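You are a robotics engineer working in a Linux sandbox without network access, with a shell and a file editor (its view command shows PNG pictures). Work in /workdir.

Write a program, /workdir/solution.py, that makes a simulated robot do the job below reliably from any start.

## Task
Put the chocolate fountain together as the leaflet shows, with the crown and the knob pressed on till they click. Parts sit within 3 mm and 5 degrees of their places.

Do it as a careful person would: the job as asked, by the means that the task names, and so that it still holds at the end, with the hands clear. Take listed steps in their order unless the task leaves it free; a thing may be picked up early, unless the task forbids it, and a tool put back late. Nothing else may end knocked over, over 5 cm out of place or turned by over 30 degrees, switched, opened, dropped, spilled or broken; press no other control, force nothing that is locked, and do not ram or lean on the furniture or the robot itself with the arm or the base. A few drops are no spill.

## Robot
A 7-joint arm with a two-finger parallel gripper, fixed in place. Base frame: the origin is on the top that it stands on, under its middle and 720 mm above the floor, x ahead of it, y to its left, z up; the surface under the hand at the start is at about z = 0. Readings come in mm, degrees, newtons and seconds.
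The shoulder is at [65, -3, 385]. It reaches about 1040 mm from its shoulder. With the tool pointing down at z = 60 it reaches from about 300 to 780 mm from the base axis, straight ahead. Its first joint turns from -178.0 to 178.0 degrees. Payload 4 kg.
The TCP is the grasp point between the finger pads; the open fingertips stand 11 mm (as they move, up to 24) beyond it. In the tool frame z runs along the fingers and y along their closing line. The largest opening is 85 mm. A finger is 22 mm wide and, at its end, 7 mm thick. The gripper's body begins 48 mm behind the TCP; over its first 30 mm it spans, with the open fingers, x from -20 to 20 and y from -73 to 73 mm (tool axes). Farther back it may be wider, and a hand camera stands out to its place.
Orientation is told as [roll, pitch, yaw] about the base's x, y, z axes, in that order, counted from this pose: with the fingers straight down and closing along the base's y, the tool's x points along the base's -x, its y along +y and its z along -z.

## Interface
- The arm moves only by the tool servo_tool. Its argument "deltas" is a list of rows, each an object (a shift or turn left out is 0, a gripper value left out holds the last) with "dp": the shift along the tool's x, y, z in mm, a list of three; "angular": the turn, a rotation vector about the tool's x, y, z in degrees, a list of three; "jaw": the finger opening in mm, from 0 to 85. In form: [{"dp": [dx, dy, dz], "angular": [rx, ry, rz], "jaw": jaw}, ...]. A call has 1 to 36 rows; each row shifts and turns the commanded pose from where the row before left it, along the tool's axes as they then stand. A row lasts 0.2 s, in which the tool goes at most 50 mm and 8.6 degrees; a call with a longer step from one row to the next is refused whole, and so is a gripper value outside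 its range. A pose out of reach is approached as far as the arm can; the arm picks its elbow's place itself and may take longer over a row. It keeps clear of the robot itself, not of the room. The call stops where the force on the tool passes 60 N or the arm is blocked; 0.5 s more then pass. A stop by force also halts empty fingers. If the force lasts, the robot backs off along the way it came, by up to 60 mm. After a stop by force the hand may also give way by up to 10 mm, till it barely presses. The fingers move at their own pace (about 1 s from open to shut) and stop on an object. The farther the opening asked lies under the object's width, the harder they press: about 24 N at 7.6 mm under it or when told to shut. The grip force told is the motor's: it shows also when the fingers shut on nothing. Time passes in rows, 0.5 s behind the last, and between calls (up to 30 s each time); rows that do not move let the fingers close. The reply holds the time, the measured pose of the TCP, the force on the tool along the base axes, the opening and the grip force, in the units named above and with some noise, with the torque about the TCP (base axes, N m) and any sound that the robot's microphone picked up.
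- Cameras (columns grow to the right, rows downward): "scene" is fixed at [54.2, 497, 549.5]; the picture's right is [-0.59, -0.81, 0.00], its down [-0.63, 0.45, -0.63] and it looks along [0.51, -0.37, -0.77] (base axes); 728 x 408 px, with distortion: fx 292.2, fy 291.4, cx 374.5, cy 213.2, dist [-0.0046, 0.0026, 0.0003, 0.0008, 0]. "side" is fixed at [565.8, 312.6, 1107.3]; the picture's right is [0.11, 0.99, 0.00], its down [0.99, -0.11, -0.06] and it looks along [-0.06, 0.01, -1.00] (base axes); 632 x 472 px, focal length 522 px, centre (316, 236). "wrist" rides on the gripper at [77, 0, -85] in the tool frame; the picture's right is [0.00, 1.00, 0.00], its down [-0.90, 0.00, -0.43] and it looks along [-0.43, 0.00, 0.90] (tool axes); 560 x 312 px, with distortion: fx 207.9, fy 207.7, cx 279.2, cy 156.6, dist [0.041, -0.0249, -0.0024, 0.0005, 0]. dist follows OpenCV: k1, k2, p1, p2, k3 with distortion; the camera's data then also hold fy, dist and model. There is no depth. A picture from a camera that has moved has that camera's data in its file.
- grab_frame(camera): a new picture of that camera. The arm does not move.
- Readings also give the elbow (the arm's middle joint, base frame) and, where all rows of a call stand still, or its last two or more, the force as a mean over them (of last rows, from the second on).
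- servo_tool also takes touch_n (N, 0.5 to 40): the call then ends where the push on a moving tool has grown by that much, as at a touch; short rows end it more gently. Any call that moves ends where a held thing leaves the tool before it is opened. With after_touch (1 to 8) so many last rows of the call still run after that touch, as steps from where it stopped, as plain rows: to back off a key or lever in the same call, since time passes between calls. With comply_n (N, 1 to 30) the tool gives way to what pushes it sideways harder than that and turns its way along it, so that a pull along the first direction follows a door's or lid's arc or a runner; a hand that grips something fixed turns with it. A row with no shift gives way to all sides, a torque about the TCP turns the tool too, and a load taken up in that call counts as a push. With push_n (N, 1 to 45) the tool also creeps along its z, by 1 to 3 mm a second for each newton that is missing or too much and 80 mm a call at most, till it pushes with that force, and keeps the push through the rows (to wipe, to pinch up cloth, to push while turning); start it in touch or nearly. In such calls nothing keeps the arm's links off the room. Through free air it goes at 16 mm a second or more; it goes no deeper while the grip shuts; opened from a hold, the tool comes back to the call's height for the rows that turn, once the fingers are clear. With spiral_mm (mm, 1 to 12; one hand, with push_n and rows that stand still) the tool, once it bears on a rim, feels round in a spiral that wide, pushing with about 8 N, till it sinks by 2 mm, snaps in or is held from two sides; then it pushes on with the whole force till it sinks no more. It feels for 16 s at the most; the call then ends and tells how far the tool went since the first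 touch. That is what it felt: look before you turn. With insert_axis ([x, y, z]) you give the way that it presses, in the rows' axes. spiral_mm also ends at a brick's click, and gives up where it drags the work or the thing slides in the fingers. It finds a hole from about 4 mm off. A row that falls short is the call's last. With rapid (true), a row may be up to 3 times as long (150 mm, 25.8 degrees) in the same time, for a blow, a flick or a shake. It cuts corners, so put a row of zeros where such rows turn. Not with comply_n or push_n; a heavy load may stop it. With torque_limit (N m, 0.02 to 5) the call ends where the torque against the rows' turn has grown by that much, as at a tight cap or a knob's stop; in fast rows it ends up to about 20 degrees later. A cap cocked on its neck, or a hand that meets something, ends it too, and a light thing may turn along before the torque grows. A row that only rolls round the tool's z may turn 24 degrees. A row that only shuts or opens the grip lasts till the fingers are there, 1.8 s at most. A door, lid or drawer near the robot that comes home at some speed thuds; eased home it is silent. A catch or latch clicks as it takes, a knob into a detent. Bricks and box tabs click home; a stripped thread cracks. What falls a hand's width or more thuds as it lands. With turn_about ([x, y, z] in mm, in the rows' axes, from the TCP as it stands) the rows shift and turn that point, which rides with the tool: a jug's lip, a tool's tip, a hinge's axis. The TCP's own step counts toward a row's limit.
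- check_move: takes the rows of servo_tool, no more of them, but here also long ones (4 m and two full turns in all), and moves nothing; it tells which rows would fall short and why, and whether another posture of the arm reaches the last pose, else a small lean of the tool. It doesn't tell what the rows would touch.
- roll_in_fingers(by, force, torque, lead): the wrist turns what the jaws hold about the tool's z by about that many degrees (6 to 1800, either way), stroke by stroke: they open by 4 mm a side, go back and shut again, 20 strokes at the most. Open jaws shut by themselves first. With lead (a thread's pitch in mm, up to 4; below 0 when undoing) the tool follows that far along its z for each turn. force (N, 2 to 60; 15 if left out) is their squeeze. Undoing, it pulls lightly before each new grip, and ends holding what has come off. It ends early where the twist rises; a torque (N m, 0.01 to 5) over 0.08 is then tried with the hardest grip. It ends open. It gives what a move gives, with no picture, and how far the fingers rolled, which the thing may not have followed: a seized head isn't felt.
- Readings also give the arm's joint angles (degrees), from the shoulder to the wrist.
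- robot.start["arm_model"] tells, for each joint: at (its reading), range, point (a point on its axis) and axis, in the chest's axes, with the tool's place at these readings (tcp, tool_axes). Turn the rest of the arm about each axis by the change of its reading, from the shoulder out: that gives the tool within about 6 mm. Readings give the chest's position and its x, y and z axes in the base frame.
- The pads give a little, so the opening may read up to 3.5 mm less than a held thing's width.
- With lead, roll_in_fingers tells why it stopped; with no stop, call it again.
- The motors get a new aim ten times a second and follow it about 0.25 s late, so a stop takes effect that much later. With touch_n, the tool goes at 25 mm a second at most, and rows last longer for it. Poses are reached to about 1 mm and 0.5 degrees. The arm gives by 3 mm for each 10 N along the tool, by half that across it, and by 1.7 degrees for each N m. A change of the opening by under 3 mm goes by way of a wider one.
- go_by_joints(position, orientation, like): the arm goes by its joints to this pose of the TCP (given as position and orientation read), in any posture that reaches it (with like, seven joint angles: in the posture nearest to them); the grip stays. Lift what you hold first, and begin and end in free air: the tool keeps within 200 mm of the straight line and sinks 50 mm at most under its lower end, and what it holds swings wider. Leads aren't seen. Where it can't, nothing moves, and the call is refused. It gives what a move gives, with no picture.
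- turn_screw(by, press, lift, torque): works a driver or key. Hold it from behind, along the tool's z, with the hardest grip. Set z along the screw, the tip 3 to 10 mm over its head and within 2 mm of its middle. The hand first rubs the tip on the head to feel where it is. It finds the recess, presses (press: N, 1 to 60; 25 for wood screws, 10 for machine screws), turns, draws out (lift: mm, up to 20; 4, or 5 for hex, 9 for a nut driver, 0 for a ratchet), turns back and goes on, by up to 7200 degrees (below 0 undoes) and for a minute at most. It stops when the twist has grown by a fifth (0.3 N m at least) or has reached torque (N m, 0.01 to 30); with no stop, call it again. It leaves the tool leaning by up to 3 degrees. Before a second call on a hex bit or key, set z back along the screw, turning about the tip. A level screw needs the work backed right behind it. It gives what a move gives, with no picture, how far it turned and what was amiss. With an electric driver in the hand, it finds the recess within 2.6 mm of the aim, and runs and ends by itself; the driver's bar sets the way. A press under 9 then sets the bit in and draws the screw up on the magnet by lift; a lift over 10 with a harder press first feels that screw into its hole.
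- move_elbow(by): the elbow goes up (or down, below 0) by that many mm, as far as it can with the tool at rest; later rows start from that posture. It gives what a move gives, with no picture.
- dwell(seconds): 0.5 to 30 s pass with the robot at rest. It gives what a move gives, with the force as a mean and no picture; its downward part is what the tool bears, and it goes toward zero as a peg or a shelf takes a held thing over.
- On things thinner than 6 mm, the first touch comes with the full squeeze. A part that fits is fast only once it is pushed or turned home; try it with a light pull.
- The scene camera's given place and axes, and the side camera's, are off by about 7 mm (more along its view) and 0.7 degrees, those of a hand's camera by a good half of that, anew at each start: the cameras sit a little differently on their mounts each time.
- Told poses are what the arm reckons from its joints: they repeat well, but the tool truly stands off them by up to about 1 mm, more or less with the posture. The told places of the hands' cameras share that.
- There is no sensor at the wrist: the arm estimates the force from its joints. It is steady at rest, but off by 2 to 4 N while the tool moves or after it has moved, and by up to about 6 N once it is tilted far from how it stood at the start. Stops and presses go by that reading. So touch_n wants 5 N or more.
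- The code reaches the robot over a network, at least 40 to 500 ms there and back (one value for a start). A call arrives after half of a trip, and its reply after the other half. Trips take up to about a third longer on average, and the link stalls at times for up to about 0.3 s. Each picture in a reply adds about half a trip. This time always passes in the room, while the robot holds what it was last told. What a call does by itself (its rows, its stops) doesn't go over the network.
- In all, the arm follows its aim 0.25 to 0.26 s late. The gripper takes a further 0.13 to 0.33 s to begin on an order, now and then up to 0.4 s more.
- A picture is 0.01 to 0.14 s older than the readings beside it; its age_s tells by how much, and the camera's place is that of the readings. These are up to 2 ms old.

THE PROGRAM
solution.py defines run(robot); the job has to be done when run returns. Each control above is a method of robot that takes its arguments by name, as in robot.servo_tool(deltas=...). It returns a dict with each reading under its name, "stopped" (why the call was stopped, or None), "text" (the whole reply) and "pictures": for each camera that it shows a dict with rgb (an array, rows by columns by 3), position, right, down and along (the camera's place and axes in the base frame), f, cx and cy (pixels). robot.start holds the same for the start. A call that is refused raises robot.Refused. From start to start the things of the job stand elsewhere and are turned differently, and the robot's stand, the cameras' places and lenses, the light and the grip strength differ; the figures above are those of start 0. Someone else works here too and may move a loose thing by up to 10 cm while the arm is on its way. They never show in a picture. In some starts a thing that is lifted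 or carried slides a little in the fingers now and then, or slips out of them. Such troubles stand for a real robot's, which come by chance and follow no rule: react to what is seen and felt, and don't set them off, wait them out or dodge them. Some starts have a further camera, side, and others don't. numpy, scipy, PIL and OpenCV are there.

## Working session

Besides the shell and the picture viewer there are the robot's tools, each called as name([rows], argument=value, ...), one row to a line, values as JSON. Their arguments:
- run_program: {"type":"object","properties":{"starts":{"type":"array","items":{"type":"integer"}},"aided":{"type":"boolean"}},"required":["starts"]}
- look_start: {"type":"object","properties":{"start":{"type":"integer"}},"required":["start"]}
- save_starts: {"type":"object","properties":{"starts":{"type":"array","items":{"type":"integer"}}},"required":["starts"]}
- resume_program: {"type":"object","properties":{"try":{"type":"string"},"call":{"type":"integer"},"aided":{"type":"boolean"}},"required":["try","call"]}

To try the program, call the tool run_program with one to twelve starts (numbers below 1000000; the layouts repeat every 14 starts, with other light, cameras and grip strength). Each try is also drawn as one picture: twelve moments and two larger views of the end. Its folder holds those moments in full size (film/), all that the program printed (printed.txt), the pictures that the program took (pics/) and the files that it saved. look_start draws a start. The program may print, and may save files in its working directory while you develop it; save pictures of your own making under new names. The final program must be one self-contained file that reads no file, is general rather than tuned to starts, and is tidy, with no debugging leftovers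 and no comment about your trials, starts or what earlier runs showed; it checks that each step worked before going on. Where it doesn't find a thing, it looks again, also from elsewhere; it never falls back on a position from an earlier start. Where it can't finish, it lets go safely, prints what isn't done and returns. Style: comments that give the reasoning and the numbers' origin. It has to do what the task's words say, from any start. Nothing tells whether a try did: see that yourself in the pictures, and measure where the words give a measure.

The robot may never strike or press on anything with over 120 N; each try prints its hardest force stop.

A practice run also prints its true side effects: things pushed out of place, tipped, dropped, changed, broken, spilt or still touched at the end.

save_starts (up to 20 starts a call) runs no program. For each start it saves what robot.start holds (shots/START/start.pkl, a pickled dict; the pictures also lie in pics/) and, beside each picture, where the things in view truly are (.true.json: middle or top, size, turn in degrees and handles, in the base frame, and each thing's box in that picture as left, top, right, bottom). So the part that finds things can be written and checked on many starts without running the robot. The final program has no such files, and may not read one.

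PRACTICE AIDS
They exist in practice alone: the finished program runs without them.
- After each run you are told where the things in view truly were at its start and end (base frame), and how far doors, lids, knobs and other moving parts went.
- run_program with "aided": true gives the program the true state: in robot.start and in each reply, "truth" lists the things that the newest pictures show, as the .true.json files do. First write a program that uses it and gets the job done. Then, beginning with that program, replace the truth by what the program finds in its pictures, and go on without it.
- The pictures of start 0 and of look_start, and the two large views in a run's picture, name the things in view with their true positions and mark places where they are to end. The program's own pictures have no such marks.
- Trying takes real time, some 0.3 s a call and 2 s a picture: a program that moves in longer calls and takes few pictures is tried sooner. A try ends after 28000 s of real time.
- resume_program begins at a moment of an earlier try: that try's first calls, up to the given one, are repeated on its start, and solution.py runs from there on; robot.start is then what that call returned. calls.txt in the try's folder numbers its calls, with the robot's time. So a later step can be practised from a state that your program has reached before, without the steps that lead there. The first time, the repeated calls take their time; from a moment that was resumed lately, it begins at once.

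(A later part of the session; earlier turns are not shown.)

```bash
mkdir -p /workdir/dev && cd /workdir && cat > dev/lib.py <<'EOF'
import numpy as np, cv2, pickle, time
from scipy.spatial.transform import Rotation as Rot
R0 = np.diag([-1.0, 1.0, -1.0])
def rmat(rpy): return Rot.from_euler('xyz', rpy, degrees=True).as_matrix() @ R0
def rpy_of(R): return Rot.from_matrix(R @ R0).as_euler('xyz', degrees=True)
class Arm:
    def __init__(s, robot):
        s.r = robot; s.last = robot.start; s.n = 0
    @property
    def p(s): return np.array(s.last['position'], float)
    @property
    def R(s): return rmat(s.last['orientation'])
    def rows(s, p, R, step=40, astep=8, jaw=None, p0=None, Ra=None):
        p0 = s.p if p0 is None else p0; Ra = s.R if Ra is None else Ra
        rv = Rot.from_matrix(Ra.T @ R).as_rotvec(degrees=True)
        n = int(max(1, np.ceil(np.linalg.norm(p - p0) / step), np.ceil(np.linalg.norm(rv) / astep)))
        out = []; Rc = Ra
        for i in range(n):
            row = {'dp': (Rc.T @ (p - p0) / n).tolist(), 'angular': (rv / n).tolist()}
            if jaw is not None: row['jaw'] = jaw
            out.append(row); Rc = Rc @ Rot.from_rotvec(rv / n, degrees=True).as_matrix()
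        return out
    def go(s, p, R=None, step=40, jaw=None, **kw):
        R = s.R if R is None else R
        rows = s.rows(np.array(p, float), R, step=step, jaw=jaw)
        for i in range(0, len(rows), 36):
            s.last = s.r.servo_tool(deltas=rows[i:i + 36], **kw)
            if s.last['stopped']: break
        return s.last
    def show(s, tag=''):
        l = s.last
        print(tag, 't', l['time_s'], 'p', l['position'], 'o', l['orientation'], 'F', l['contact_force'], 'T', l['torque'], 'w', l['width'], 'g', l['gripper_force'], 'q', l.get('joint angles'), 'stop', l['stopped'])
    def snap(s, name, cam='wrist'):
        r = s.r.grab_frame(camera=cam)
        pic = r['pictures'][cam]
        pickle.dump({'pic': pic, 'p': s.p, 'R': s.R, 'truth': r.get('truth'), 'q': s.last.get('joint angles')}, open(name + '.pkl', 'wb'))
        return pic
CAM_T = np.array([77., 0, -85])
def look_pose(cam_pos, rpy):
    R = rmat(rpy)
    return np.array(cam_pos, float) - R @ CAM_T, R
EOF
cat dev/lib.py > solution.py; cat >> solution.py <<'EOF'
def run(robot):
    a = Arm(robot)
    print(robot.start.get('truth'))
    t=time.time()
    r = a.go([400, 480, 330], rmat([0,0,0])); print(r['text']); print(r.keys(), r['pictures'].keys(), time.time()-t)
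    a.go([400, 480, 330], rmat([0,0,90])); a.show()
    a.go([400, 480, 330], rmat([0,0,179])); a.show()
    a.snap('l_all')
    n = np.array([0.89, 0, 0.45])
    k = 0
    for (x, z, tilt, d) in [(115, 215, 30, 165), (160, 130, 25, 165), (205, 50, 15, 165)]:
        ys = [330, 430, 530, 630]
        for y in (ys if k % 8 == 0 else ys[::-1]):
            R = rmat([0, -tilt, 180])
            along = R @ np.array([-0.43, 0, 0.9])
            cam = np.array([x, y, z]) - along * d / abs(along @ n)
            p = cam - R @ CAM_T
            a.go(p, R, touch_n=None) if False else a.go(p, R)
            a.show(f'{k} want {p.round()}')
            a.snap(f'l_{k}'); k += 1
    a.go([400, 480, 330], rmat([0,0,179]))
EOF
python3 -c "
exec(open('/workdir/dev/lib.py').read())
R=rmat([0,-30,180]); print(R, R@np.array([-0.43,0,0.9]))"
```

```text
[[ 8.66025404e-01 -1.22464680e-16 -5.00000000e-01]
 [-1.06057524e-16 -1.00000000e+00  6.12323400e-17]
 [-5.00000000e-01  0.00000000e+00 -8.66025404e-01]] [-8.22390924e-01  1.00713841e-16 -5.64422863e-01]
```

run_program(starts=[7], aided=true)

```text
start 7: the program ran to its end; ended at 35 s after 29 calls; force stops 0; side effects: none; picture: runs/003_start7/film.png
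truly, at the start (base frame, mm): chocolate fountain base middle [402.0, 346.0, 43.0], turned 120.0 degrees; fountain basin middle [360.0, 55.0, 27.0], turned 93.0 degrees; fountain auger middle [506.0, 40.0, 92.0], turned 93.0 degrees; fountain tower middle [509.0, -31.0, 92.0], turned 93.0 degrees; largest fountain tier middle [345.0, 575.0, 22.0], turned 91.0 degrees; large fountain tier middle [487.0, 705.0, 22.0], turned 91.0 degrees; small fountain tier middle [490.0, 567.0, 22.0], turned 91.0 degrees; smallest fountain tier middle [337.0, 715.0, 22.0], turned 91.0 degrees; fountain crown middle [503.0, 105.0, 21.0], turned 93.0 degrees; control knob middle [500.0, 172.0, 19.0], turned 93.0 degrees; leaflet middle [135.0, 481.0, 133.0], turned 87.0 degrees
truly, at the end (base frame, mm): chocolate fountain base middle [402.0, 346.0, 43.0], turned 120.0 degrees; fountain basin middle [360.0, 55.0, 27.0], turned 93.0 degrees; fountain auger middle [506.0, 40.0, 92.0], turned 93.0 degrees; fountain tower middle [509.0, -31.0, 92.0], turned 93.0 degrees; largest fountain tier middle [345.0, 575.0, 22.0], turned 91.0 degrees; large fountain tier middle [487.0, 705.0, 22.0], turned 91.0 degrees; small fountain tier middle [490.0, 567.0, 22.0], turned 91.0 degrees; smallest fountain tier middle [337.0, 715.0, 22.0], turned 91.0 degrees; fountain crown middle [503.0, 105.0, 21.0], turned 93.0 degrees; control knob middle [500.0, 172.0, 19.0], turned 93.0 degrees; leaflet middle [135.0, 481.0, 133.0], turned 87.0 degrees; teal drying board middle [414.0, 636.0, 5.0], turned 91.0 degrees
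g 0.0 q [31.9, 76.7, -114.5, 58.6, 91.0, 117.4, 175.2] stop None
 t 9.2 p [399.0, 478.7, 329.9] o [-0.1, -0.3, 88.4] F [-0.2, -1.1, -0.1] T [-0.02, -0.09, 0.06] w 85.2 g 0.0 q [31.7, 76.6, -114.3, 58.8, 90.7, 117.3, 175.2] stop None
0 want [143. 330. 274.] t 11.2 p [389.3, 473.9, 326.9] o [0.5, -1.2, 91.4] F [-0.8, -1.1, -0.5] T [0.2, -0.08, 0.09] w 85.2 g 0.1 q [30.4, 77.3, -115.2, 62.5, 89.3, 116.8, 175.4] stop None
1 want [143. 430. 274.] t 13.1 p [387.1, 472.5, 327.1] o [0.6, -1.2, 91.9] F [-0.8, -0.1, -0.2] T [0.01, -0.13, 0.09] w 85.2 g 0.1 q [30.3, 77.3, -115.2, 63.0, 89.0, 116.9, 175.4] stop None
2 want [143. 530. 274.] t 15.0 p [384.7, 472.1, 326.1] o [1.2, -1.5, 92.4] F [-1.9, -0.3, 0.6] T [0.05, -0.33, -0.01] w 85.2 g 0.0 q [30.2, 78.1, -116.6, 63.4, 89.5, 117.4, 175.5] stop None
3 want [143. 630. 274.] t 16.9 p [384.1, 471.5, 326.2] o [1.2, -1.5, 92.4] F [-2.0, -0.6, 1.2] T [0.05, -0.33, 0.05] w 85.2 g 0.1 q [30.2, 78.0, -116.6, 63.7, 89.4, 117.4, 175.3] stop None
4 want [185. 630. 193.] t 18.9 p [382.8, 472.1, 325.1] o [1.3, -2.0, 92.9] F [-1.5, -0.9, 1.0] T [0.11, -0.27, 0.0] w 85.2 g 0.0 q [29.9, 78.3, -116.8, 64.3, 89.2, 117.0, 175.4] stop None
5 want [185. 530. 193.] t 21.1 p [381.9, 471.8, 324.0] o [1.4, -1.9, 92.8] F [-1.6, -0.7, 1.1] T [0.2, -0.25, 0.1] w 85.2 g 0.0 q [29.9, 78.4, -116.8, 64.6, 89.1, 117.0, 175.1] stop None
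6 want [185. 430. 193.] t 23.0 p [379.6, 470.5, 322.7] o [1.8, -1.8, 93.3] F [-1.3, 0.6, 0.1] T [-0.08, -0.16, 0.1] w 85.2 g 0.0 q [29.8, 78.6, -116.9, 64.8, 88.7, 117.1, 175.3] stop None
7 want [185. 330. 193.] t 24.9 p [377.1, 466.8, 320.4] o [2.5, -2.1, 94.3] F [-1.9, 0.4, 0.1] T [-0.01, -0.25, 0.03] w 85.2 g 0.0 q [29.1, 79.0, -117.3, 66.0, 88.0, 116.9, 175.6] stop None
8 want [225. 330. 124.] t 26.9 p [370.8, 461.9, 313.8] o [2.1, -2.8, 96.3] F [-2.3, -0.3, 1.1] T [0.0, -0.29, 0.11] w 85.2 g 0.0 q [28.4, 80.6, -118.9, 69.6, 88.8, 117.3, 175.1] stop None
9 want [225. 430. 124.] t 28.8 p [369.5, 460.3, 312.8] o [2.6, -2.6, 96.8] F [-1.6, -0.4, 1.4] T [-0.02, -0.19, 0.09] w 85.2 g 0.0 q [28.3, 80.8, -118.9, 69.6, 88.3, 117.4, 175.5] stop None
10 want [225. 530. 124.] t 30.7 p [368.6, 460.1, 311.6] o [2.6, -2.6, 96.8] F [-0.6, -0.3, 1.2] T [0.01, -0.04, 0.08] w 85.2 g 0.1 q [28.3, 80.9, -118.9, 69.9, 88.3, 117.3, 175.3] stop None
11 want [225. 630. 124.] t 32.7 p [367.4, 460.7, 310.8] o [2.7, -3.1, 97.3] F [-0.9, -0.3, 1.0] T [0.12, -0.1, 0.04] w 85.2 g 0.1 q [28.0, 81.1, -119.0, 70.4, 88.1, 116.9, 175.5] stop None
```

```bash
cd /workdir; head -c 2500 runs/003_start7/printed.txt | tail -c 900; ls runs/003_start7 runs/003_start7/pics | head -40; head -5 runs/003_start7/calls.txt | cut -c1-300; python3 -c "
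import pickle, json
for s in range(20):
    d=pickle.load(open(f'shots/{s}/start.pkl','rb'))
    print(s, d['position'], d['joint angles'], d['elbow'], d['chest position'])
"; sed -i 's/rmat(\[0,0,90\])/rmat([0,0,-90])/; s/rmat(\[0,0,179\])/rmat([0,0,-179])/g' solution.py
```

```text
 479.7, 329.9]
orientation: [0.0, 0.0, 0.0]
contact_force: [-0.7, 1.2, -1.0]
torque: [-0.3, -0.18, 0.03]
width: 85.2
gripper_force: 0.0
joint angles: [53.1, 41.7, -3.1, 59.3, 2.1, 79.0, 124.2]
elbow: [232.1, 220.0, 698.9]
joints allow a turn about the tool's z of: [330.0, -60.0]
chest position: [0.2, 0.1, 384.8]
chest axes: [[1.0, 0.0, 0.0], [0.0, 1.0, 0.0], [0.0, 0.0, 1.0]]
dict_keys(['stopped', 'text', 'time_s', 'position', 'orientation', 'contact_force', 'torque', 'width', 'gripper_force', 'joint angles', 'elbow', "joints allow a turn about the tool's z of", 'chest position', 'chest axes', 'truth', 'pictures']) dict_keys([]) 3.05458927154541
 t 7.2 p [399.0, 479.8, 329.8] o [-0.1, -0.3, 88.4] F [-0.8, -1.0, -0.2] T [0.06, -0.12, 0.04] w 85.2 g 0.0 q [31.9, 76.7, -114.5, 58.6, 91.0, 117.4, 175.2] stop None
 t 9.2 p [399.0, 478.7, 329.9] o [-0.1, -0.3, 88.4] F [-0.2, -1.1, -0.1] T [-0.0runs/003_start7:
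calls.txt
film
film.png
l_0.pkl
l_1.pkl
l_10.pkl
l_11.pkl
l_2.pkl
l_3.pkl
l_4.pkl
l_5.pkl
l_6.pkl
l_7.pkl
l_8.pkl
l_9.pkl
l_all.pkl
pics
printed.txt
solution.py

runs/003_start7/pics:
000_scene.json
000_scene.png
000_side.json
000_side.png
000_wrist.json
000_wrist.png
005_wrist.json
005_wrist.png
007_wrist.json
007_wrist.png
010_wrist.json
010_wrist.png
012_wrist.json
012_wrist.png
014_wrist.json
014_wrist.png
017_wrist.json
017_wrist.png
1 2.9 s servo_tool
2 7.2 s servo_tool
3 9.2 s servo_tool
4 9.7 s grab_frame
5 11.2 s servo_tool
0 [284.4, 415.2, 330.1] [57.2, 26.1, -6.4, 87.2, 3.0, 66.8, 115.8] [165.1, 152.1, 762.8] [-0.0, -0.1, 384.7]
1 [541.7, 43.4, 338.9] [-25.8, 37.0, -54.1, 82.8, 30.3, 75.4, 149.7] [281.1, -116.1, 724.1] [0.0, 0.0, 384.8]
2 [298.0, 411.8, 297.8] [54.2, 28.6, -8.6, 89.8, 4.7, 62.0, 116.1] [181.9, 158.9, 755.1] [0.0, -0.0, 384.8]
3 [372.4, 237.3, 314.2] [23.3, 18.2, -17.9, 103.8, 6.4, 59.0, 136.4] [181.0, 45.9, 785.0] [0.1, -0.0, 384.8]
4 [119.3, 513.4, 281.3] [77.4, 34.8, -9.8, 82.4, 6.2, 63.4, 91.7] [117.9, 232.1, 731.0] [0.0, -0.0, 385.0]
5 [481.0, 253.0, 347.5] [13.5, 30.4, -28.6, 80.7, 14.7, 72.6, 136.9] [265.9, 43.2, 748.9] [0.1, -0.0, 384.9]
6 [553.2, 280.2, 264.9] [18.3, 43.7, -21.8, 71.4, 16.1, 67.9, 139.3] [336.0, 84.9, 691.1] [0.2, -0.1, 384.8]
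7 [131.4, 440.8, 339.2] [76.4, 22.4, -6.0, 91.3, 2.5, 66.4, 97.0] [103.1, 153.9, 773.8] [0.2, 0.1, 384.8]
8 [465.0, 101.7, 368.5] [-24.8, 27.2, -58.2, 92.1, 23.8, 74.1, 142.8] [227.1, -86.1, 761.2] [-0.1, 0.0, 384.8]
9 [484.9, 41.2, 338.7] [-35.1, 34.0, -65.0, 93.8, 32.0, 73.0, 144.1] [244.2, -139.9, 737.1] [0.0, 0.0, 384.8]
10 [543.0, -21.0, 309.7] [39.4, 50.3, 83.4, 89.1, -50.2, 85.5, -134.4] [319.9, 199.0, 649.0] [0.0, 0.1, 384.7]
11 [485.0, 157.0, 334.1] [-10.4, 31.2, -48.5, 89.7, 24.5, 70.3, 137.7] [268.9, -46.0, 746.9] [0.1, 0.1, 384.7]
12 [538.4, 73.6, 309.1] [-24.5, 41.5, -59.6, 85.9, 36.7, 73.7, 140.7] [307.3, -122.0, 703.0] [0.0, -0.0, 384.7]
13 [419.8, 190.3, 332.8] [-0.3, 22.1, -38.5, 98.7, 15.0, 64.4, 137.4] [214.8, -8.0, 776.0] [-0.1, 0.1, 384.7]
14 [332.9, 319.3, 319.2] [44.2, 20.5, -7.1, 98.4, 2.8, 61.4, 127.8] [169.0, 98.2, 778.8] [-0.0, -0.0, 384.8]
15 [527.7, 255.2, 275.5] [16.4, 38.5, -21.3, 79.0, 14.4, 65.1, 140.5] [311.2, 68.1, 716.0] [0.1, 0.1, 384.7]
16 [458.4, 292.6, 359.9] [26.6, 28.2, -15.5, 79.0, 7.5, 73.7, 137.5] [239.0, 82.9, 756.1] [0.0, -0.1, 384.8]
17 [511.8, -55.0, 290.5] [27.1, 33.3, 53.3, 96.2, -29.0, 65.4, -145.8] [273.1, 100.0, 734.0] [-0.2, 0.2, 384.9]
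18 [522.8, 138.9, 354.7] [-11.6, 34.0, -48.4, 81.1, 25.5, 76.2, 142.0] [285.1, -53.9, 736.1] [-0.1, -0.1, 384.9]
19 [451.6, 87.5, 355.3] [-33.2, 31.7, -70.8, 96.5, 31.0, 74.4, 136.3] [235.1, -125.9, 746.1] [-0.1, -0.1, 384.8]
```

run_program(starts=[7], aided=true)

```text
start 7: the program ran to its end; ended at 43 s after 29 calls; force stops 0; side effects: none; picture: runs/004_start7/film.png
truly, at the start (base frame, mm): chocolate fountain base middle [402.0, 346.0, 43.0], turned 120.0 degrees; fountain basin middle [360.0, 55.0, 27.0], turned 93.0 degrees; fountain auger middle [506.0, 40.0, 92.0], turned 93.0 degrees; fountain tower middle [509.0, -31.0, 92.0], turned 93.0 degrees; largest fountain tier middle [345.0, 575.0, 22.0], turned 91.0 degrees; large fountain tier middle [487.0, 705.0, 22.0], turned 91.0 degrees; small fountain tier middle [490.0, 567.0, 22.0], turned 91.0 degrees; smallest fountain tier middle [337.0, 715.0, 22.0], turned 91.0 degrees; fountain crown middle [503.0, 105.0, 21.0], turned 93.0 degrees; control knob middle [500.0, 172.0, 19.0], turned 93.0 degrees; leaflet middle [135.0, 481.0, 133.0], turned 87.0 degrees
truly, at the end (base frame, mm): chocolate fountain base middle [402.0, 346.0, 43.0], turned 120.0 degrees; fountain basin middle [360.0, 55.0, 27.0], turned 93.0 degrees; fountain auger middle [506.0, 40.0, 92.0], turned 93.0 degrees; fountain tower middle [509.0, -31.0, 92.0], turned 93.0 degrees; largest fountain tier middle [345.0, 575.0, 22.0], turned 91.0 degrees; large fountain tier middle [487.0, 705.0, 22.0], turned 91.0 degrees; small fountain tier middle [490.0, 567.0, 22.0], turned 91.0 degrees; smallest fountain tier middle [337.0, 715.0, 22.0], turned 91.0 degrees; fountain crown middle [503.0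, 105.0, 21.0], turned 93.0 degrees; control knob middle [500.0, 172.0, 19.0], turned 93.0 degrees; leaflet middle [135.0, 481.0, 133.0], turned 87.0 degrees; teal drying board middle [414.0, 636.0, 5.0], turned 91.0 degrees
62.7, 41.9, 17.9, 60.0, -12.1, 79.7, 42.9] stop None
 t 10.4 p [399.8, 480.8, 330.3] o [0.0, 0.2, -179.0] F [-0.9, 1.3, 0.0] T [-0.2, -0.11, 0.05] w 85.2 g 0.2 q [71.1, 44.3, 37.0, 60.2, -25.0, 82.5, -38.4] stop None
0 want [143. 330. 274.] t 13.7 p [142.5, 328.8, 275.6] o [-0.1, -30.3, -179.7] F [-3.0, -1.1, 1.2] T [0.06, -0.34, 0.03] w 85.2 g 0.1 q [75.2, 27.4, 29.6, 109.8, -36.0, 73.5, -26.6] stop None
1 want [143. 430. 274.] t 16.0 p [143.5, 430.9, 273.2] o [0.3, -30.2, 179.7] F [-0.6, -1.1, 1.2] T [0.14, -0.32, 0.17] w 85.2 g 0.1 q [78.3, 36.8, 27.8, 92.5, -40.4, 79.1, -36.0] stop None
2 want [143. 530. 274.] t 18.3 p [143.6, 529.2, 274.8] o [0.2, -29.6, -179.8] F [-2.0, -1.1, 1.3] T [0.06, -0.35, -0.13] w 85.2 g 0.1 q [79.2, 46.7, 26.5, 71.5, -43.4, 86.4, -46.0] stop None
3 want [143. 630. 274.] t 20.9 p [144.6, 629.7, 274.7] o [-0.1, -30.0, 179.9] F [-2.3, 0.4, 0.6] T [0.02, -0.38, 0.14] w 85.2 g 0.0 q [76.2, 60.3, 23.6, 40.9, -46.7, 96.4, -60.5] stop None
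4 want [185. 630. 193.] t 23.3 p [185.8, 630.4, 193.8] o [-0.4, -25.3, -180.0] F [-2.8, 0.8, 0.4] T [-0.28, -0.36, 0.1] w 85.2 g 0.0 q [75.8, 65.3, 26.2, 43.7, -45.9, 88.9, -54.4] stop None
5 want [185. 530. 193.] t 25.8 p [184.1, 529.4, 194.1] o [0.1, -25.2, 179.8] F [-1.4, 0.6, 0.2] T [-0.24, -0.04, 0.18] w 85.2 g 0.0 q [77.9, 52.9, 27.5, 73.7, -43.8, 77.8, -40.3] stop None
6 want [185. 430. 193.] t 28.4 p [185.6, 431.3, 193.4] o [0.1, -24.6, -179.9] F [-2.5, 0.1, 0.8] T [-0.04, -0.36, 0.17] w 85.2 g 0.1 q [77.1, 44.1, 28.7, 94.3, -42.0, 69.3, -29.0] stop None
7 want [185. 330. 193.] t 30.8 p [185.8, 329.5, 192.9] o [-0.3, -25.0, -179.9] F [-0.4, -0.3, 0.6] T [0.0, 0.01, 0.04] w 85.2 g 0.0 q [72.7, 36.8, 30.2, 111.8, -40.3, 62.3, -17.1] stop None
8 want [225. 330. 124.] t 33.0 p [224.8, 329.7, 123.7] o [0.4, -15.3, 180.0] F [-1.6, -0.1, 0.0] T [0.04, -0.24, 0.13] w 85.2 g 0.0 q [73.0, 43.2, 28.8, 113.9, -43.7, 47.3, -13.3] stop None
9 want [225. 430. 124.] t 35.3 p [224.7, 431.2, 124.2] o [-0.2, -14.6, -179.8] F [-2.2, 0.4, 1.1] T [-0.22, -0.54, 0.1] w 85.2 g 0.1 q [78.7, 49.1, 29.5, 97.4, -43.1, 55.3, -25.9] stop None
10 want [225. 530. 124.] t 37.5 p [225.6, 529.2, 123.8] o [0.4, -14.9, 179.9] F [-1.9, -1.2, -0.5] T [-0.03, -0.33, 0.04] w 85.2 g 0.0 q [80.6, 57.7, 30.4, 76.0, -42.4, 66.3, -38.3] stop None
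11 want [225. 630. 124.] t 39.9 p [226.1, 630.1, 124.6] o [-0.2, -15.0, -179.9] F [-1.1, 0.5, 0.5] T [-0.06, -0.25, 0.2] w 85.2 g 0.1 q [78.3, 68.5, 29.4, 47.5, -41.9, 78.2, -52.0] stop None
```

```bash
cd /workdir; python3 -c "
import pickle, cv2, numpy as np
def L(k): return cv2.resize(pickle.load(open(f'runs/004_start7/l_{k}.pkl','rb'))['pic']['rgb'][::-1,::-1,::-1].copy(),None,fx=1.8,fy=1.8,interpolation=cv2.INTER_CUBIC)
cv2.imwrite('v/a.png',np.vstack([np.hstack([L(0),L(1)]),np.hstack([L(2),L(3)])]))
cv2.imwrite('v/b.png',np.vstack([np.hstack([L(7),L(6)]),np.hstack([L(5),L(4)])]))
cv2.imwrite('v/c.png',np.vstack([np.hstack([L(8),L(9)]),np.hstack([L(10),L(11)])]))
"
```

```text
(no output)
```

View /workdir/v/b.png

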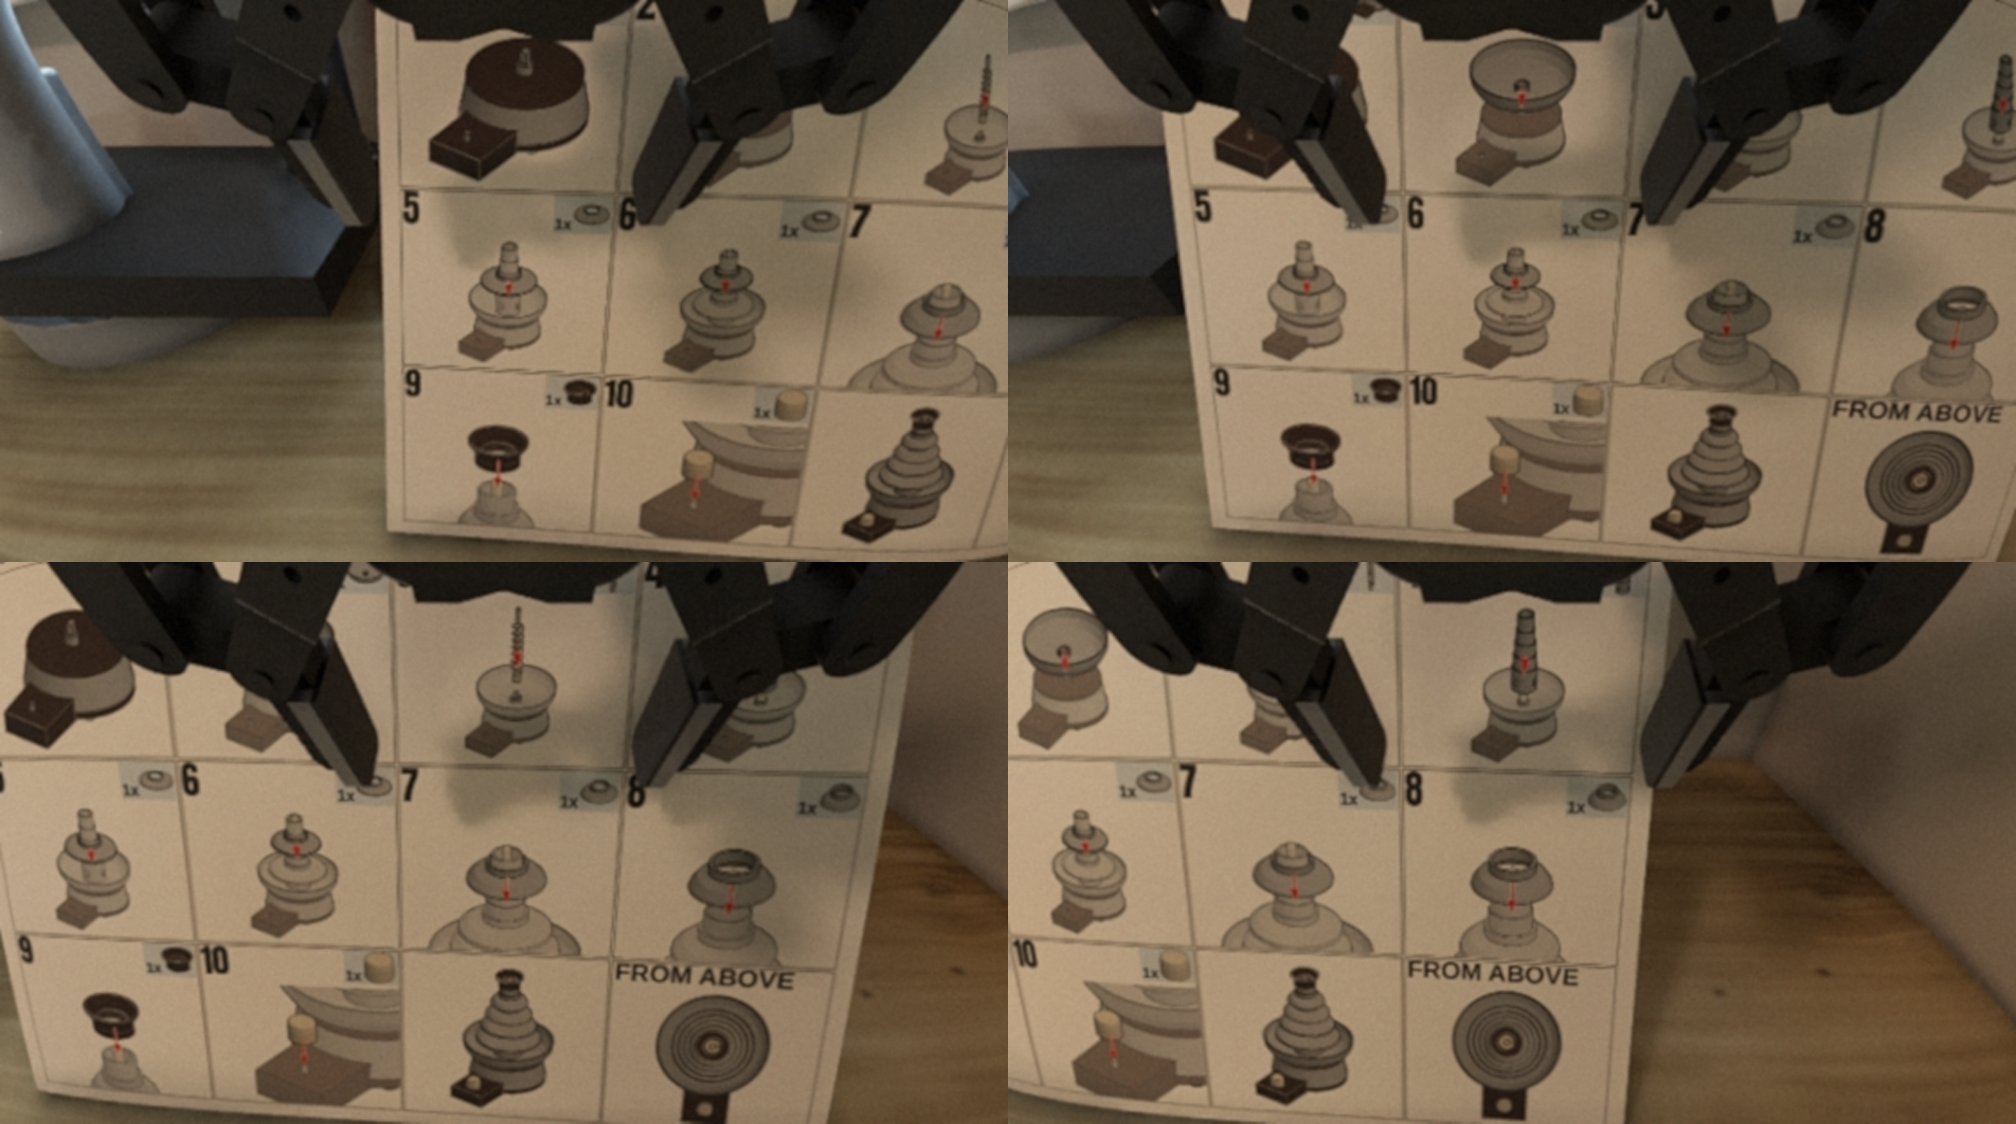

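```bash
cd /workdir; cat dev/lib.py > solution.py; cat >> solution.py <<'EOF'
def run(robot):
    a = Arm(robot)
    T = {t['name']: t for t in robot.start['truth']} if isinstance(robot.start['truth'], list) else robot.start['truth']
    print(robot.start['truth'])
    def C(n): return np.array(T[n]['centre'], float)
    a.go([400, 400, 330], rmat([0,0,-90]))
    a.go([400, 400, 330], rmat([0,0,-179]))
    def view(name, tgt, d, yaw=-179, tilt=0, up=0, via=None):
        R = rmat([0, -tilt, yaw])
        along = R @ np.array([-0.43, 0, 0.9]); down = R @ np.array([-0.9, 0, -0.43])
        v = along * np.cos(np.radians(up)) - down * np.sin(np.radians(up))
        p = np.array(tgt, float) - v * d - R @ CAM_T
        if via: 
            a.go([a.p[0], a.p[1], via]); a.go([p[0], p[1], via], R)
        a.go(p, R); a.show(name); a.snap(name)
    b = C('chocolate fountain base'); yaw = np.radians(T['chocolate fountain base']['yaw'] - 90)
    u = np.array([np.cos(yaw), np.sin(yaw), 0])
    shaft = b - 32 * u; shaft[2] = 70
    knob = b + 78 * u; knob[2] = 35
    view('shaft0', shaft, 150, via=300)
    view('shaft1', shaft, 160, tilt=35)
    view('shaft2', shaft, 160, tilt=-25, up=0)
    view('spindle0', knob, 190, via=200)
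    view('spindle1', knob, 170, tilt=25)
    for n in ['largest', 'large', 'small', 'smallest']:
        view(n + '0', C(n + ' fountain tier'), 170, via=200)
        if n in ('small', 'large'): view(n + '1', C(n + ' fountain tier'), 170, tilt=35)
    view('knob0', C('control knob'), 150, via=260)
    view('knob1', C('control knob'), 150, tilt=30)
    view('crown0', C('fountain crown') + [0, 20, 0], 170, yaw=-179, via=260)
    view('basin0', C('fountain basin'), 180, yaw=-90, via=260)
    t = C('fountain tower'); g = C('fountain auger'); m = (t + g) / 2
    view('top0', m + [0, 0, 80], 150, via=260)
    view('top1', m + [0, 0, 80], 150, tilt=-25)
    view('top2', m + [0, 0, 60], 170, tilt=40)
    a.go(a.p + [120, 0, 0])
    view('side0', m + [0, 0, 0], 200, tilt=50)
    view('side1', m + [0, 50, -50], 190, tilt=50)
    a.go(a.p + [40, 0, 0])
    a.go(a.p + [0, 0, 200])
EOF
```

```text
(no output)
```

run_program(starts=[0], aided=true)

```text
start 0: the program ran to its end; ended at 103 s after 65 calls; force stops 0; side effects: none; picture: runs/005_start0/film.png
truly, at the start (base frame, mm): chocolate fountain base middle [380.0, 332.0, 43.0], turned 81.0 degrees; fountain basin middle [370.0, 55.0, 27.0], turned 90.0 degrees; fountain auger middle [515.0, 33.0, 92.0], turned 90.0 degrees; fountain tower middle [515.0, -38.0, 92.0], turned 90.0 degrees; largest fountain tier middle [345.0, 573.0, 22.0], turned 97.0 degrees; large fountain tier middle [474.0, 718.0, 22.0], turned 97.0 degrees; small fountain tier middle [491.0, 581.0, 22.0], turned 97.0 degrees; smallest fountain tier middle [324.0, 712.0, 22.0], turned 97.0 degrees; fountain crown middle [515.0, 98.0, 21.0], turned 90.0 degrees; control knob middle [515.0, 165.0, 19.0], turned 90.0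 degrees; leaflet middle [106.0, 423.0, 133.0], turned 88.0 degrees; teal drying board middle [408.0, 641.0, 5.0], turned 97.0 degrees
truly, at the end (base frame, mm): chocolate fountain base middle [380.0, 332.0, 43.0], turned 81.0 degrees; fountain basin middle [370.0, 55.0, 27.0], turned 90.0 degrees; fountain auger middle [515.0, 33.0, 92.0], turned 90.0 degrees; fountain tower middle [515.0, -38.0, 92.0], turned 90.0 degrees; largest fountain tier middle [345.0, 573.0, 22.0], turned 97.0 degrees; large fountain tier middle [474.0, 718.0, 22.0], turned 97.0 degrees; small fountain tier middle [491.0, 581.0, 22.0], turned 97.0 degrees; smallest fountain tier middle [324.0, 712.0, 22.0], turned 97.0 degrees; fountain crown middle [515.0, 98.0, 21.0], turned 90.0 degrees; control knob middle [515.0, 165.0, 19.0], turned 90.0 degrees; blue drying board middle [415.0, 55.0, 12.0], turned 90.0 degrees
[-0.5, 0.0, -178.8] F [-0.2, 0.0, 0.1] T [-0.05, -0.09, -0.04] w 85.1 g 0.1 q [76.8, 65.5, 31.1, 61.6, -32.9, 60.4, -44.0] stop None
large0 t 36.2 p [403.3, 641.8, 195.4] o [-0.5, 0.1, -178.9] F [0.3, -0.1, 0.1] T [-0.16, 0.11, 0.0] w 85.1 g 0.1 q [62.3, 79.4, 34.2, 1.7, -34.2, 98.7, -60.2] stop None
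large1 t 38.1 p [404.1, 642.2, 194.6] o [-0.5, 0.2, -178.9] F [0.2, -0.6, 0.7] T [-0.05, -0.02, 0.0] w 85.1 g 0.1 q [62.1, 79.7, 34.3, 1.3, -34.3, 98.7, -60.4] stop None
small0 t 42.8 p [487.9, 582.6, 92.0] o [-0.1, 0.3, -179.4] F [-0.1, -0.5, 1.0] T [0.04, 0.0, -0.19] w 85.1 g 0.0 q [59.1, 79.8, 32.8, 23.1, -32.6, 80.4, -46.0] stop None
small1 t 45.0 p [491.9, 579.9, 88.2] o [0.0, -3.5, -179.4] F [0.9, -0.2, 0.5] T [-0.15, 0.27, -0.07] w 85.1 g 0.0 q [52.6, 87.9, 32.7, 1.8, -35.4, 92.8, -51.1] stop None
smallest0 t 54.0 p [377.4, 661.8, 145.9] o [-0.8, -0.9, -178.9] F [-0.3, -0.3, 0.5] T [0.03, -0.15, 0.02] w 85.1 g 0.1 q [64.8, 83.3, 56.3, 1.7, -57.3, 95.5, -62.5] stop None
knob0 t 63.1 p [503.2, 164.8, 68.4] o [0.2, -0.1, -178.7] F [0.6, -0.2, 1.5] T [-0.14, 0.1, 0.04] w 85.1 g 0.1 q [52.3, 62.1, 53.1, 102.6, -64.0, 51.7, 32.9] stop None
knob1 t 65.3 p [530.0, 165.7, 69.0] o [0.3, -29.7, -179.2] F [0.7, -0.4, 0.1] T [0.06, 0.19, -0.11] w 85.1 g 0.1 q [34.1, 77.1, 50.0, 58.4, -48.7, 94.4, 11.6] stop None
crown0 t 71.7 p [511.5, 117.5, 88.7] o [-0.1, -0.1, -179.2] F [0.2, -0.8, 0.5] T [0.01, 0.18, 0.01] w 85.1 g 0.0 q [44.2, 56.5, 48.4, 103.8, -57.1, 48.1, 34.3] stop None
basin0 t 79.3 p [369.2, 56.0, 104.4] o [-0.1, 0.0, -90.1] F [0.2, 0.4, 0.3] T [-0.21, 0.12, -0.01] w 85.1 g 0.0 q [25.1, 37.7, 20.3, 132.3, -46.7, 16.9, 126.6] stop None
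top0 t 86.0 p [502.3, -2.8, 222.1] o [0.0, 0.1, -179.2] F [-0.7, -0.7, 1.1] T [-0.1, -0.01, -0.06] w 85.1 g 0.0 q [37.7, 42.4, 61.2, 104.3, -42.9, 60.1, 41.3] stop None
top1 t 88.7 p [482.5, -2.9, 212.2] o [0.0, 24.9, -178.8] F [0.4, -0.9, 2.2] T [0.09, 0.29, -0.05] w 85.1 g 0.1 q [31.4, 25.6, 42.8, 133.6, -87.4, 19.5, 88.6] stop None
top2 t 92.5 p [556.4, -1.3, 206.6] o [0.4, -39.6, -179.0] F [1.4, -0.6, 1.5] T [0.06, 0.15, -0.09] w 85.1 g 0.0 q [11.6, 71.8, 42.4, 39.1, -29.7, 116.6, 16.8] stop None
side0 t 96.6 p [569.8, -1.0, 203.9] o [0.0, -40.0, -178.7] F [0.3, -0.5, 0.3] T [0.11, 0.08, -0.12] w 85.1 g 0.0 q [0.2, 72.7, 0.2, 29.9, 0.7, 117.3, 1.3] stop None
side1 t 98.4 p [572.9, 2.2, 195.8] o [0.0, -40.0, -179.2] F [1.4, -0.8, 0.6] T [0.21, 0.13, -0.16] w 85.1 g 0.1 q [1.8, 74.1, 7.3, 28.3, -5.4, 117.9, 2.7] stop None
```

```bash
cd /workdir; head -c 4200 runs/005_start0/printed.txt | tail -c 2300; cat > dev/mont.py <<'EOF'
import sys, pickle, cv2, numpy as np
def load(f):
    if f.endswith('.pkl'): return pickle.load(open(f,'rb'))['pic']['rgb'][:,:,::-1].copy()
    return cv2.imread(f)
def mont(files, out, cols=2, sc=1.7, flip=True, crop=None, gamma=0.75):
    ims=[]
    for f in files:
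        im=load(f)
        if crop: im=im[crop[1]:crop[3],crop[0]:crop[2]]
        if flip: im=im[::-1,::-1]
        im=(255*(im/255.)**gamma).astype(np.uint8)
        im=cv2.resize(im,None,fx=sc,fy=sc,interpolation=cv2.INTER_CUBIC)
        cv2.putText(im,f.split('/')[-1][:-4],(5,20),0,0.6,(0,255,255),2); ims.append(im)
    while len(ims)%cols: ims.append(np.zeros_like(ims[0]))
    cv2.imwrite(out,np.vstack([np.hstack(ims[i:i+cols]) for i in range(0,len(ims),cols)]))
EOF
python3 -c "
import sys; sys.path.insert(0,'dev')
from mont import *
d='runs/005_start0/'
mont([d+n+'.pkl' for n in ['shaft0','shaft1','shaft2','spindle0','spindle1','largest0']],'v/a.png',cols=3,sc=2.4,crop=(150,30,410,260))
mont([d+n+'.pkl' for n in ['knob0','knob1','crown0','basin0','top0','top1','top2','side1']],'v/b.png',cols=2,sc=1.6)
"
```

```text
p [375.3, 338.2, 123.7] o [0.0, -35.2, -179.3] F [1.1, -0.9, 1.4] T [0.1, 0.17, -0.11] w 85.1 g 0.1 q [43.5, 61.7, 18.1, 72.1, -32.5, 83.1, -15.0] stop None
shaft2 t 16.4 p [316.2, 336.1, 119.7] o [-0.3, 24.9, -179.0] F [0.8, 0.4, 0.4] T [-0.12, 0.18, 0.02] w 85.1 g 0.1 q [96.4, 46.1, 38.8, 125.4, -34.9, 6.7, -34.1] stop None
spindle0 t 21.4 p [462.5, 320.4, 120.5] o [-0.1, -0.1, -179.3] F [-0.7, -0.9, 1.3] T [0.01, -0.11, 0.0] w 85.1 g 0.1 q [57.5, 50.8, 32.3, 92.9, -34.8, 46.8, -9.5] stop None
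spindle1 t 23.7 p [482.3, 321.0, 98.6] o [-0.4, -24.7, -178.3] F [0.8, -0.7, 1.6] T [-0.04, 0.21, 0.02] w 85.1 g 0.1 q [41.0, 66.8, 25.7, 60.6, -33.8, 82.3, -11.0] stop None
largest0 t 29.9 p [341.8, 573.1, 90.1] o [-0.5, 0.0, -178.8] F [-0.2, 0.0, 0.1] T [-0.05, -0.09, -0.04] w 85.1 g 0.1 q [76.8, 65.5, 31.1, 61.6, -32.9, 60.4, -44.0] stop None
large0 t 36.2 p [403.3, 641.8, 195.4] o [-0.5, 0.1, -178.9] F [0.3, -0.1, 0.1] T [-0.16, 0.11, 0.0] w 85.1 g 0.1 q [62.3, 79.4, 34.2, 1.7, -34.2, 98.7, -60.2] stop None
large1 t 38.1 p [404.1, 642.2, 194.6] o [-0.5, 0.2, -178.9] F [0.2, -0.6, 0.7] T [-0.05, -0.02, 0.0] w 85.1 g 0.1 q [62.1, 79.7, 34.3, 1.3, -34.3, 98.7, -60.4] stop None
small0 t 42.8 p [487.9, 582.6, 92.0] o [-0.1, 0.3, -179.4] F [-0.1, -0.5, 1.0] T [0.04, 0.0, -0.19] w 85.1 g 0.0 q [59.1, 79.8, 32.8, 23.1, -32.6, 80.4, -46.0] stop None
small1 t 45.0 p [491.9, 579.9, 88.2] o [0.0, -3.5, -179.4] F [0.9, -0.2, 0.5] T [-0.15, 0.27, -0.07] w 85.1 g 0.0 q [52.6, 87.9, 32.7, 1.8, -35.4, 92.8, -51.1] stop None
smallest0 t 54.0 p [377.4, 661.8, 145.9] o [-0.8, -0.9, -178.9] F [-0.3, -0.3, 0.5] T [0.03, -0.15, 0.02] w 85.1 g 0.1 q [64.8, 83.3, 56.3, 1.7, -57.3, 95.5, -62.5] stop None
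knob0 t 63.1 p [503.2, 164.8, 68.4] o [0.2, -0.1, -178.7] F [0.6, -0.2, 1.5] T [-0.14, 0.1, 0.04] w 85.1 g 0.1 q [52.3, 62.1, 53.1, 102.6, -64.0, 51.7, 32.9] stop None
knob1 t 65.3 p [530.0, 165.7, 69.0] o [0.3, -29.7, -179.2] F [0.7, -0.4, 0.1] T [0.06, 0.19, -0.11] w 85.1 g 0.1 q [34.1, 77.1, 50.0, 58.4, -48.7, 94.4, 11.6] stop None
crown0 t 71.7 p [511.5, 117.5, 88.7] o [-0.1, -0.1, -179.2] F [0.2, -0.8, 0.5] T [0.01, 0.18, 0.01] w 85.1 g 0.0 q [44.2, 56.5, 48.4, 103.8, -57.1, 48.1, 34.3] stop None
basin0 t 79.3 p [369.2, 56.0, 104.4] o [-0.1, 0.0, -90.1] F [0.2, 0.4, 0.3] T [-0.21, 0.12
```

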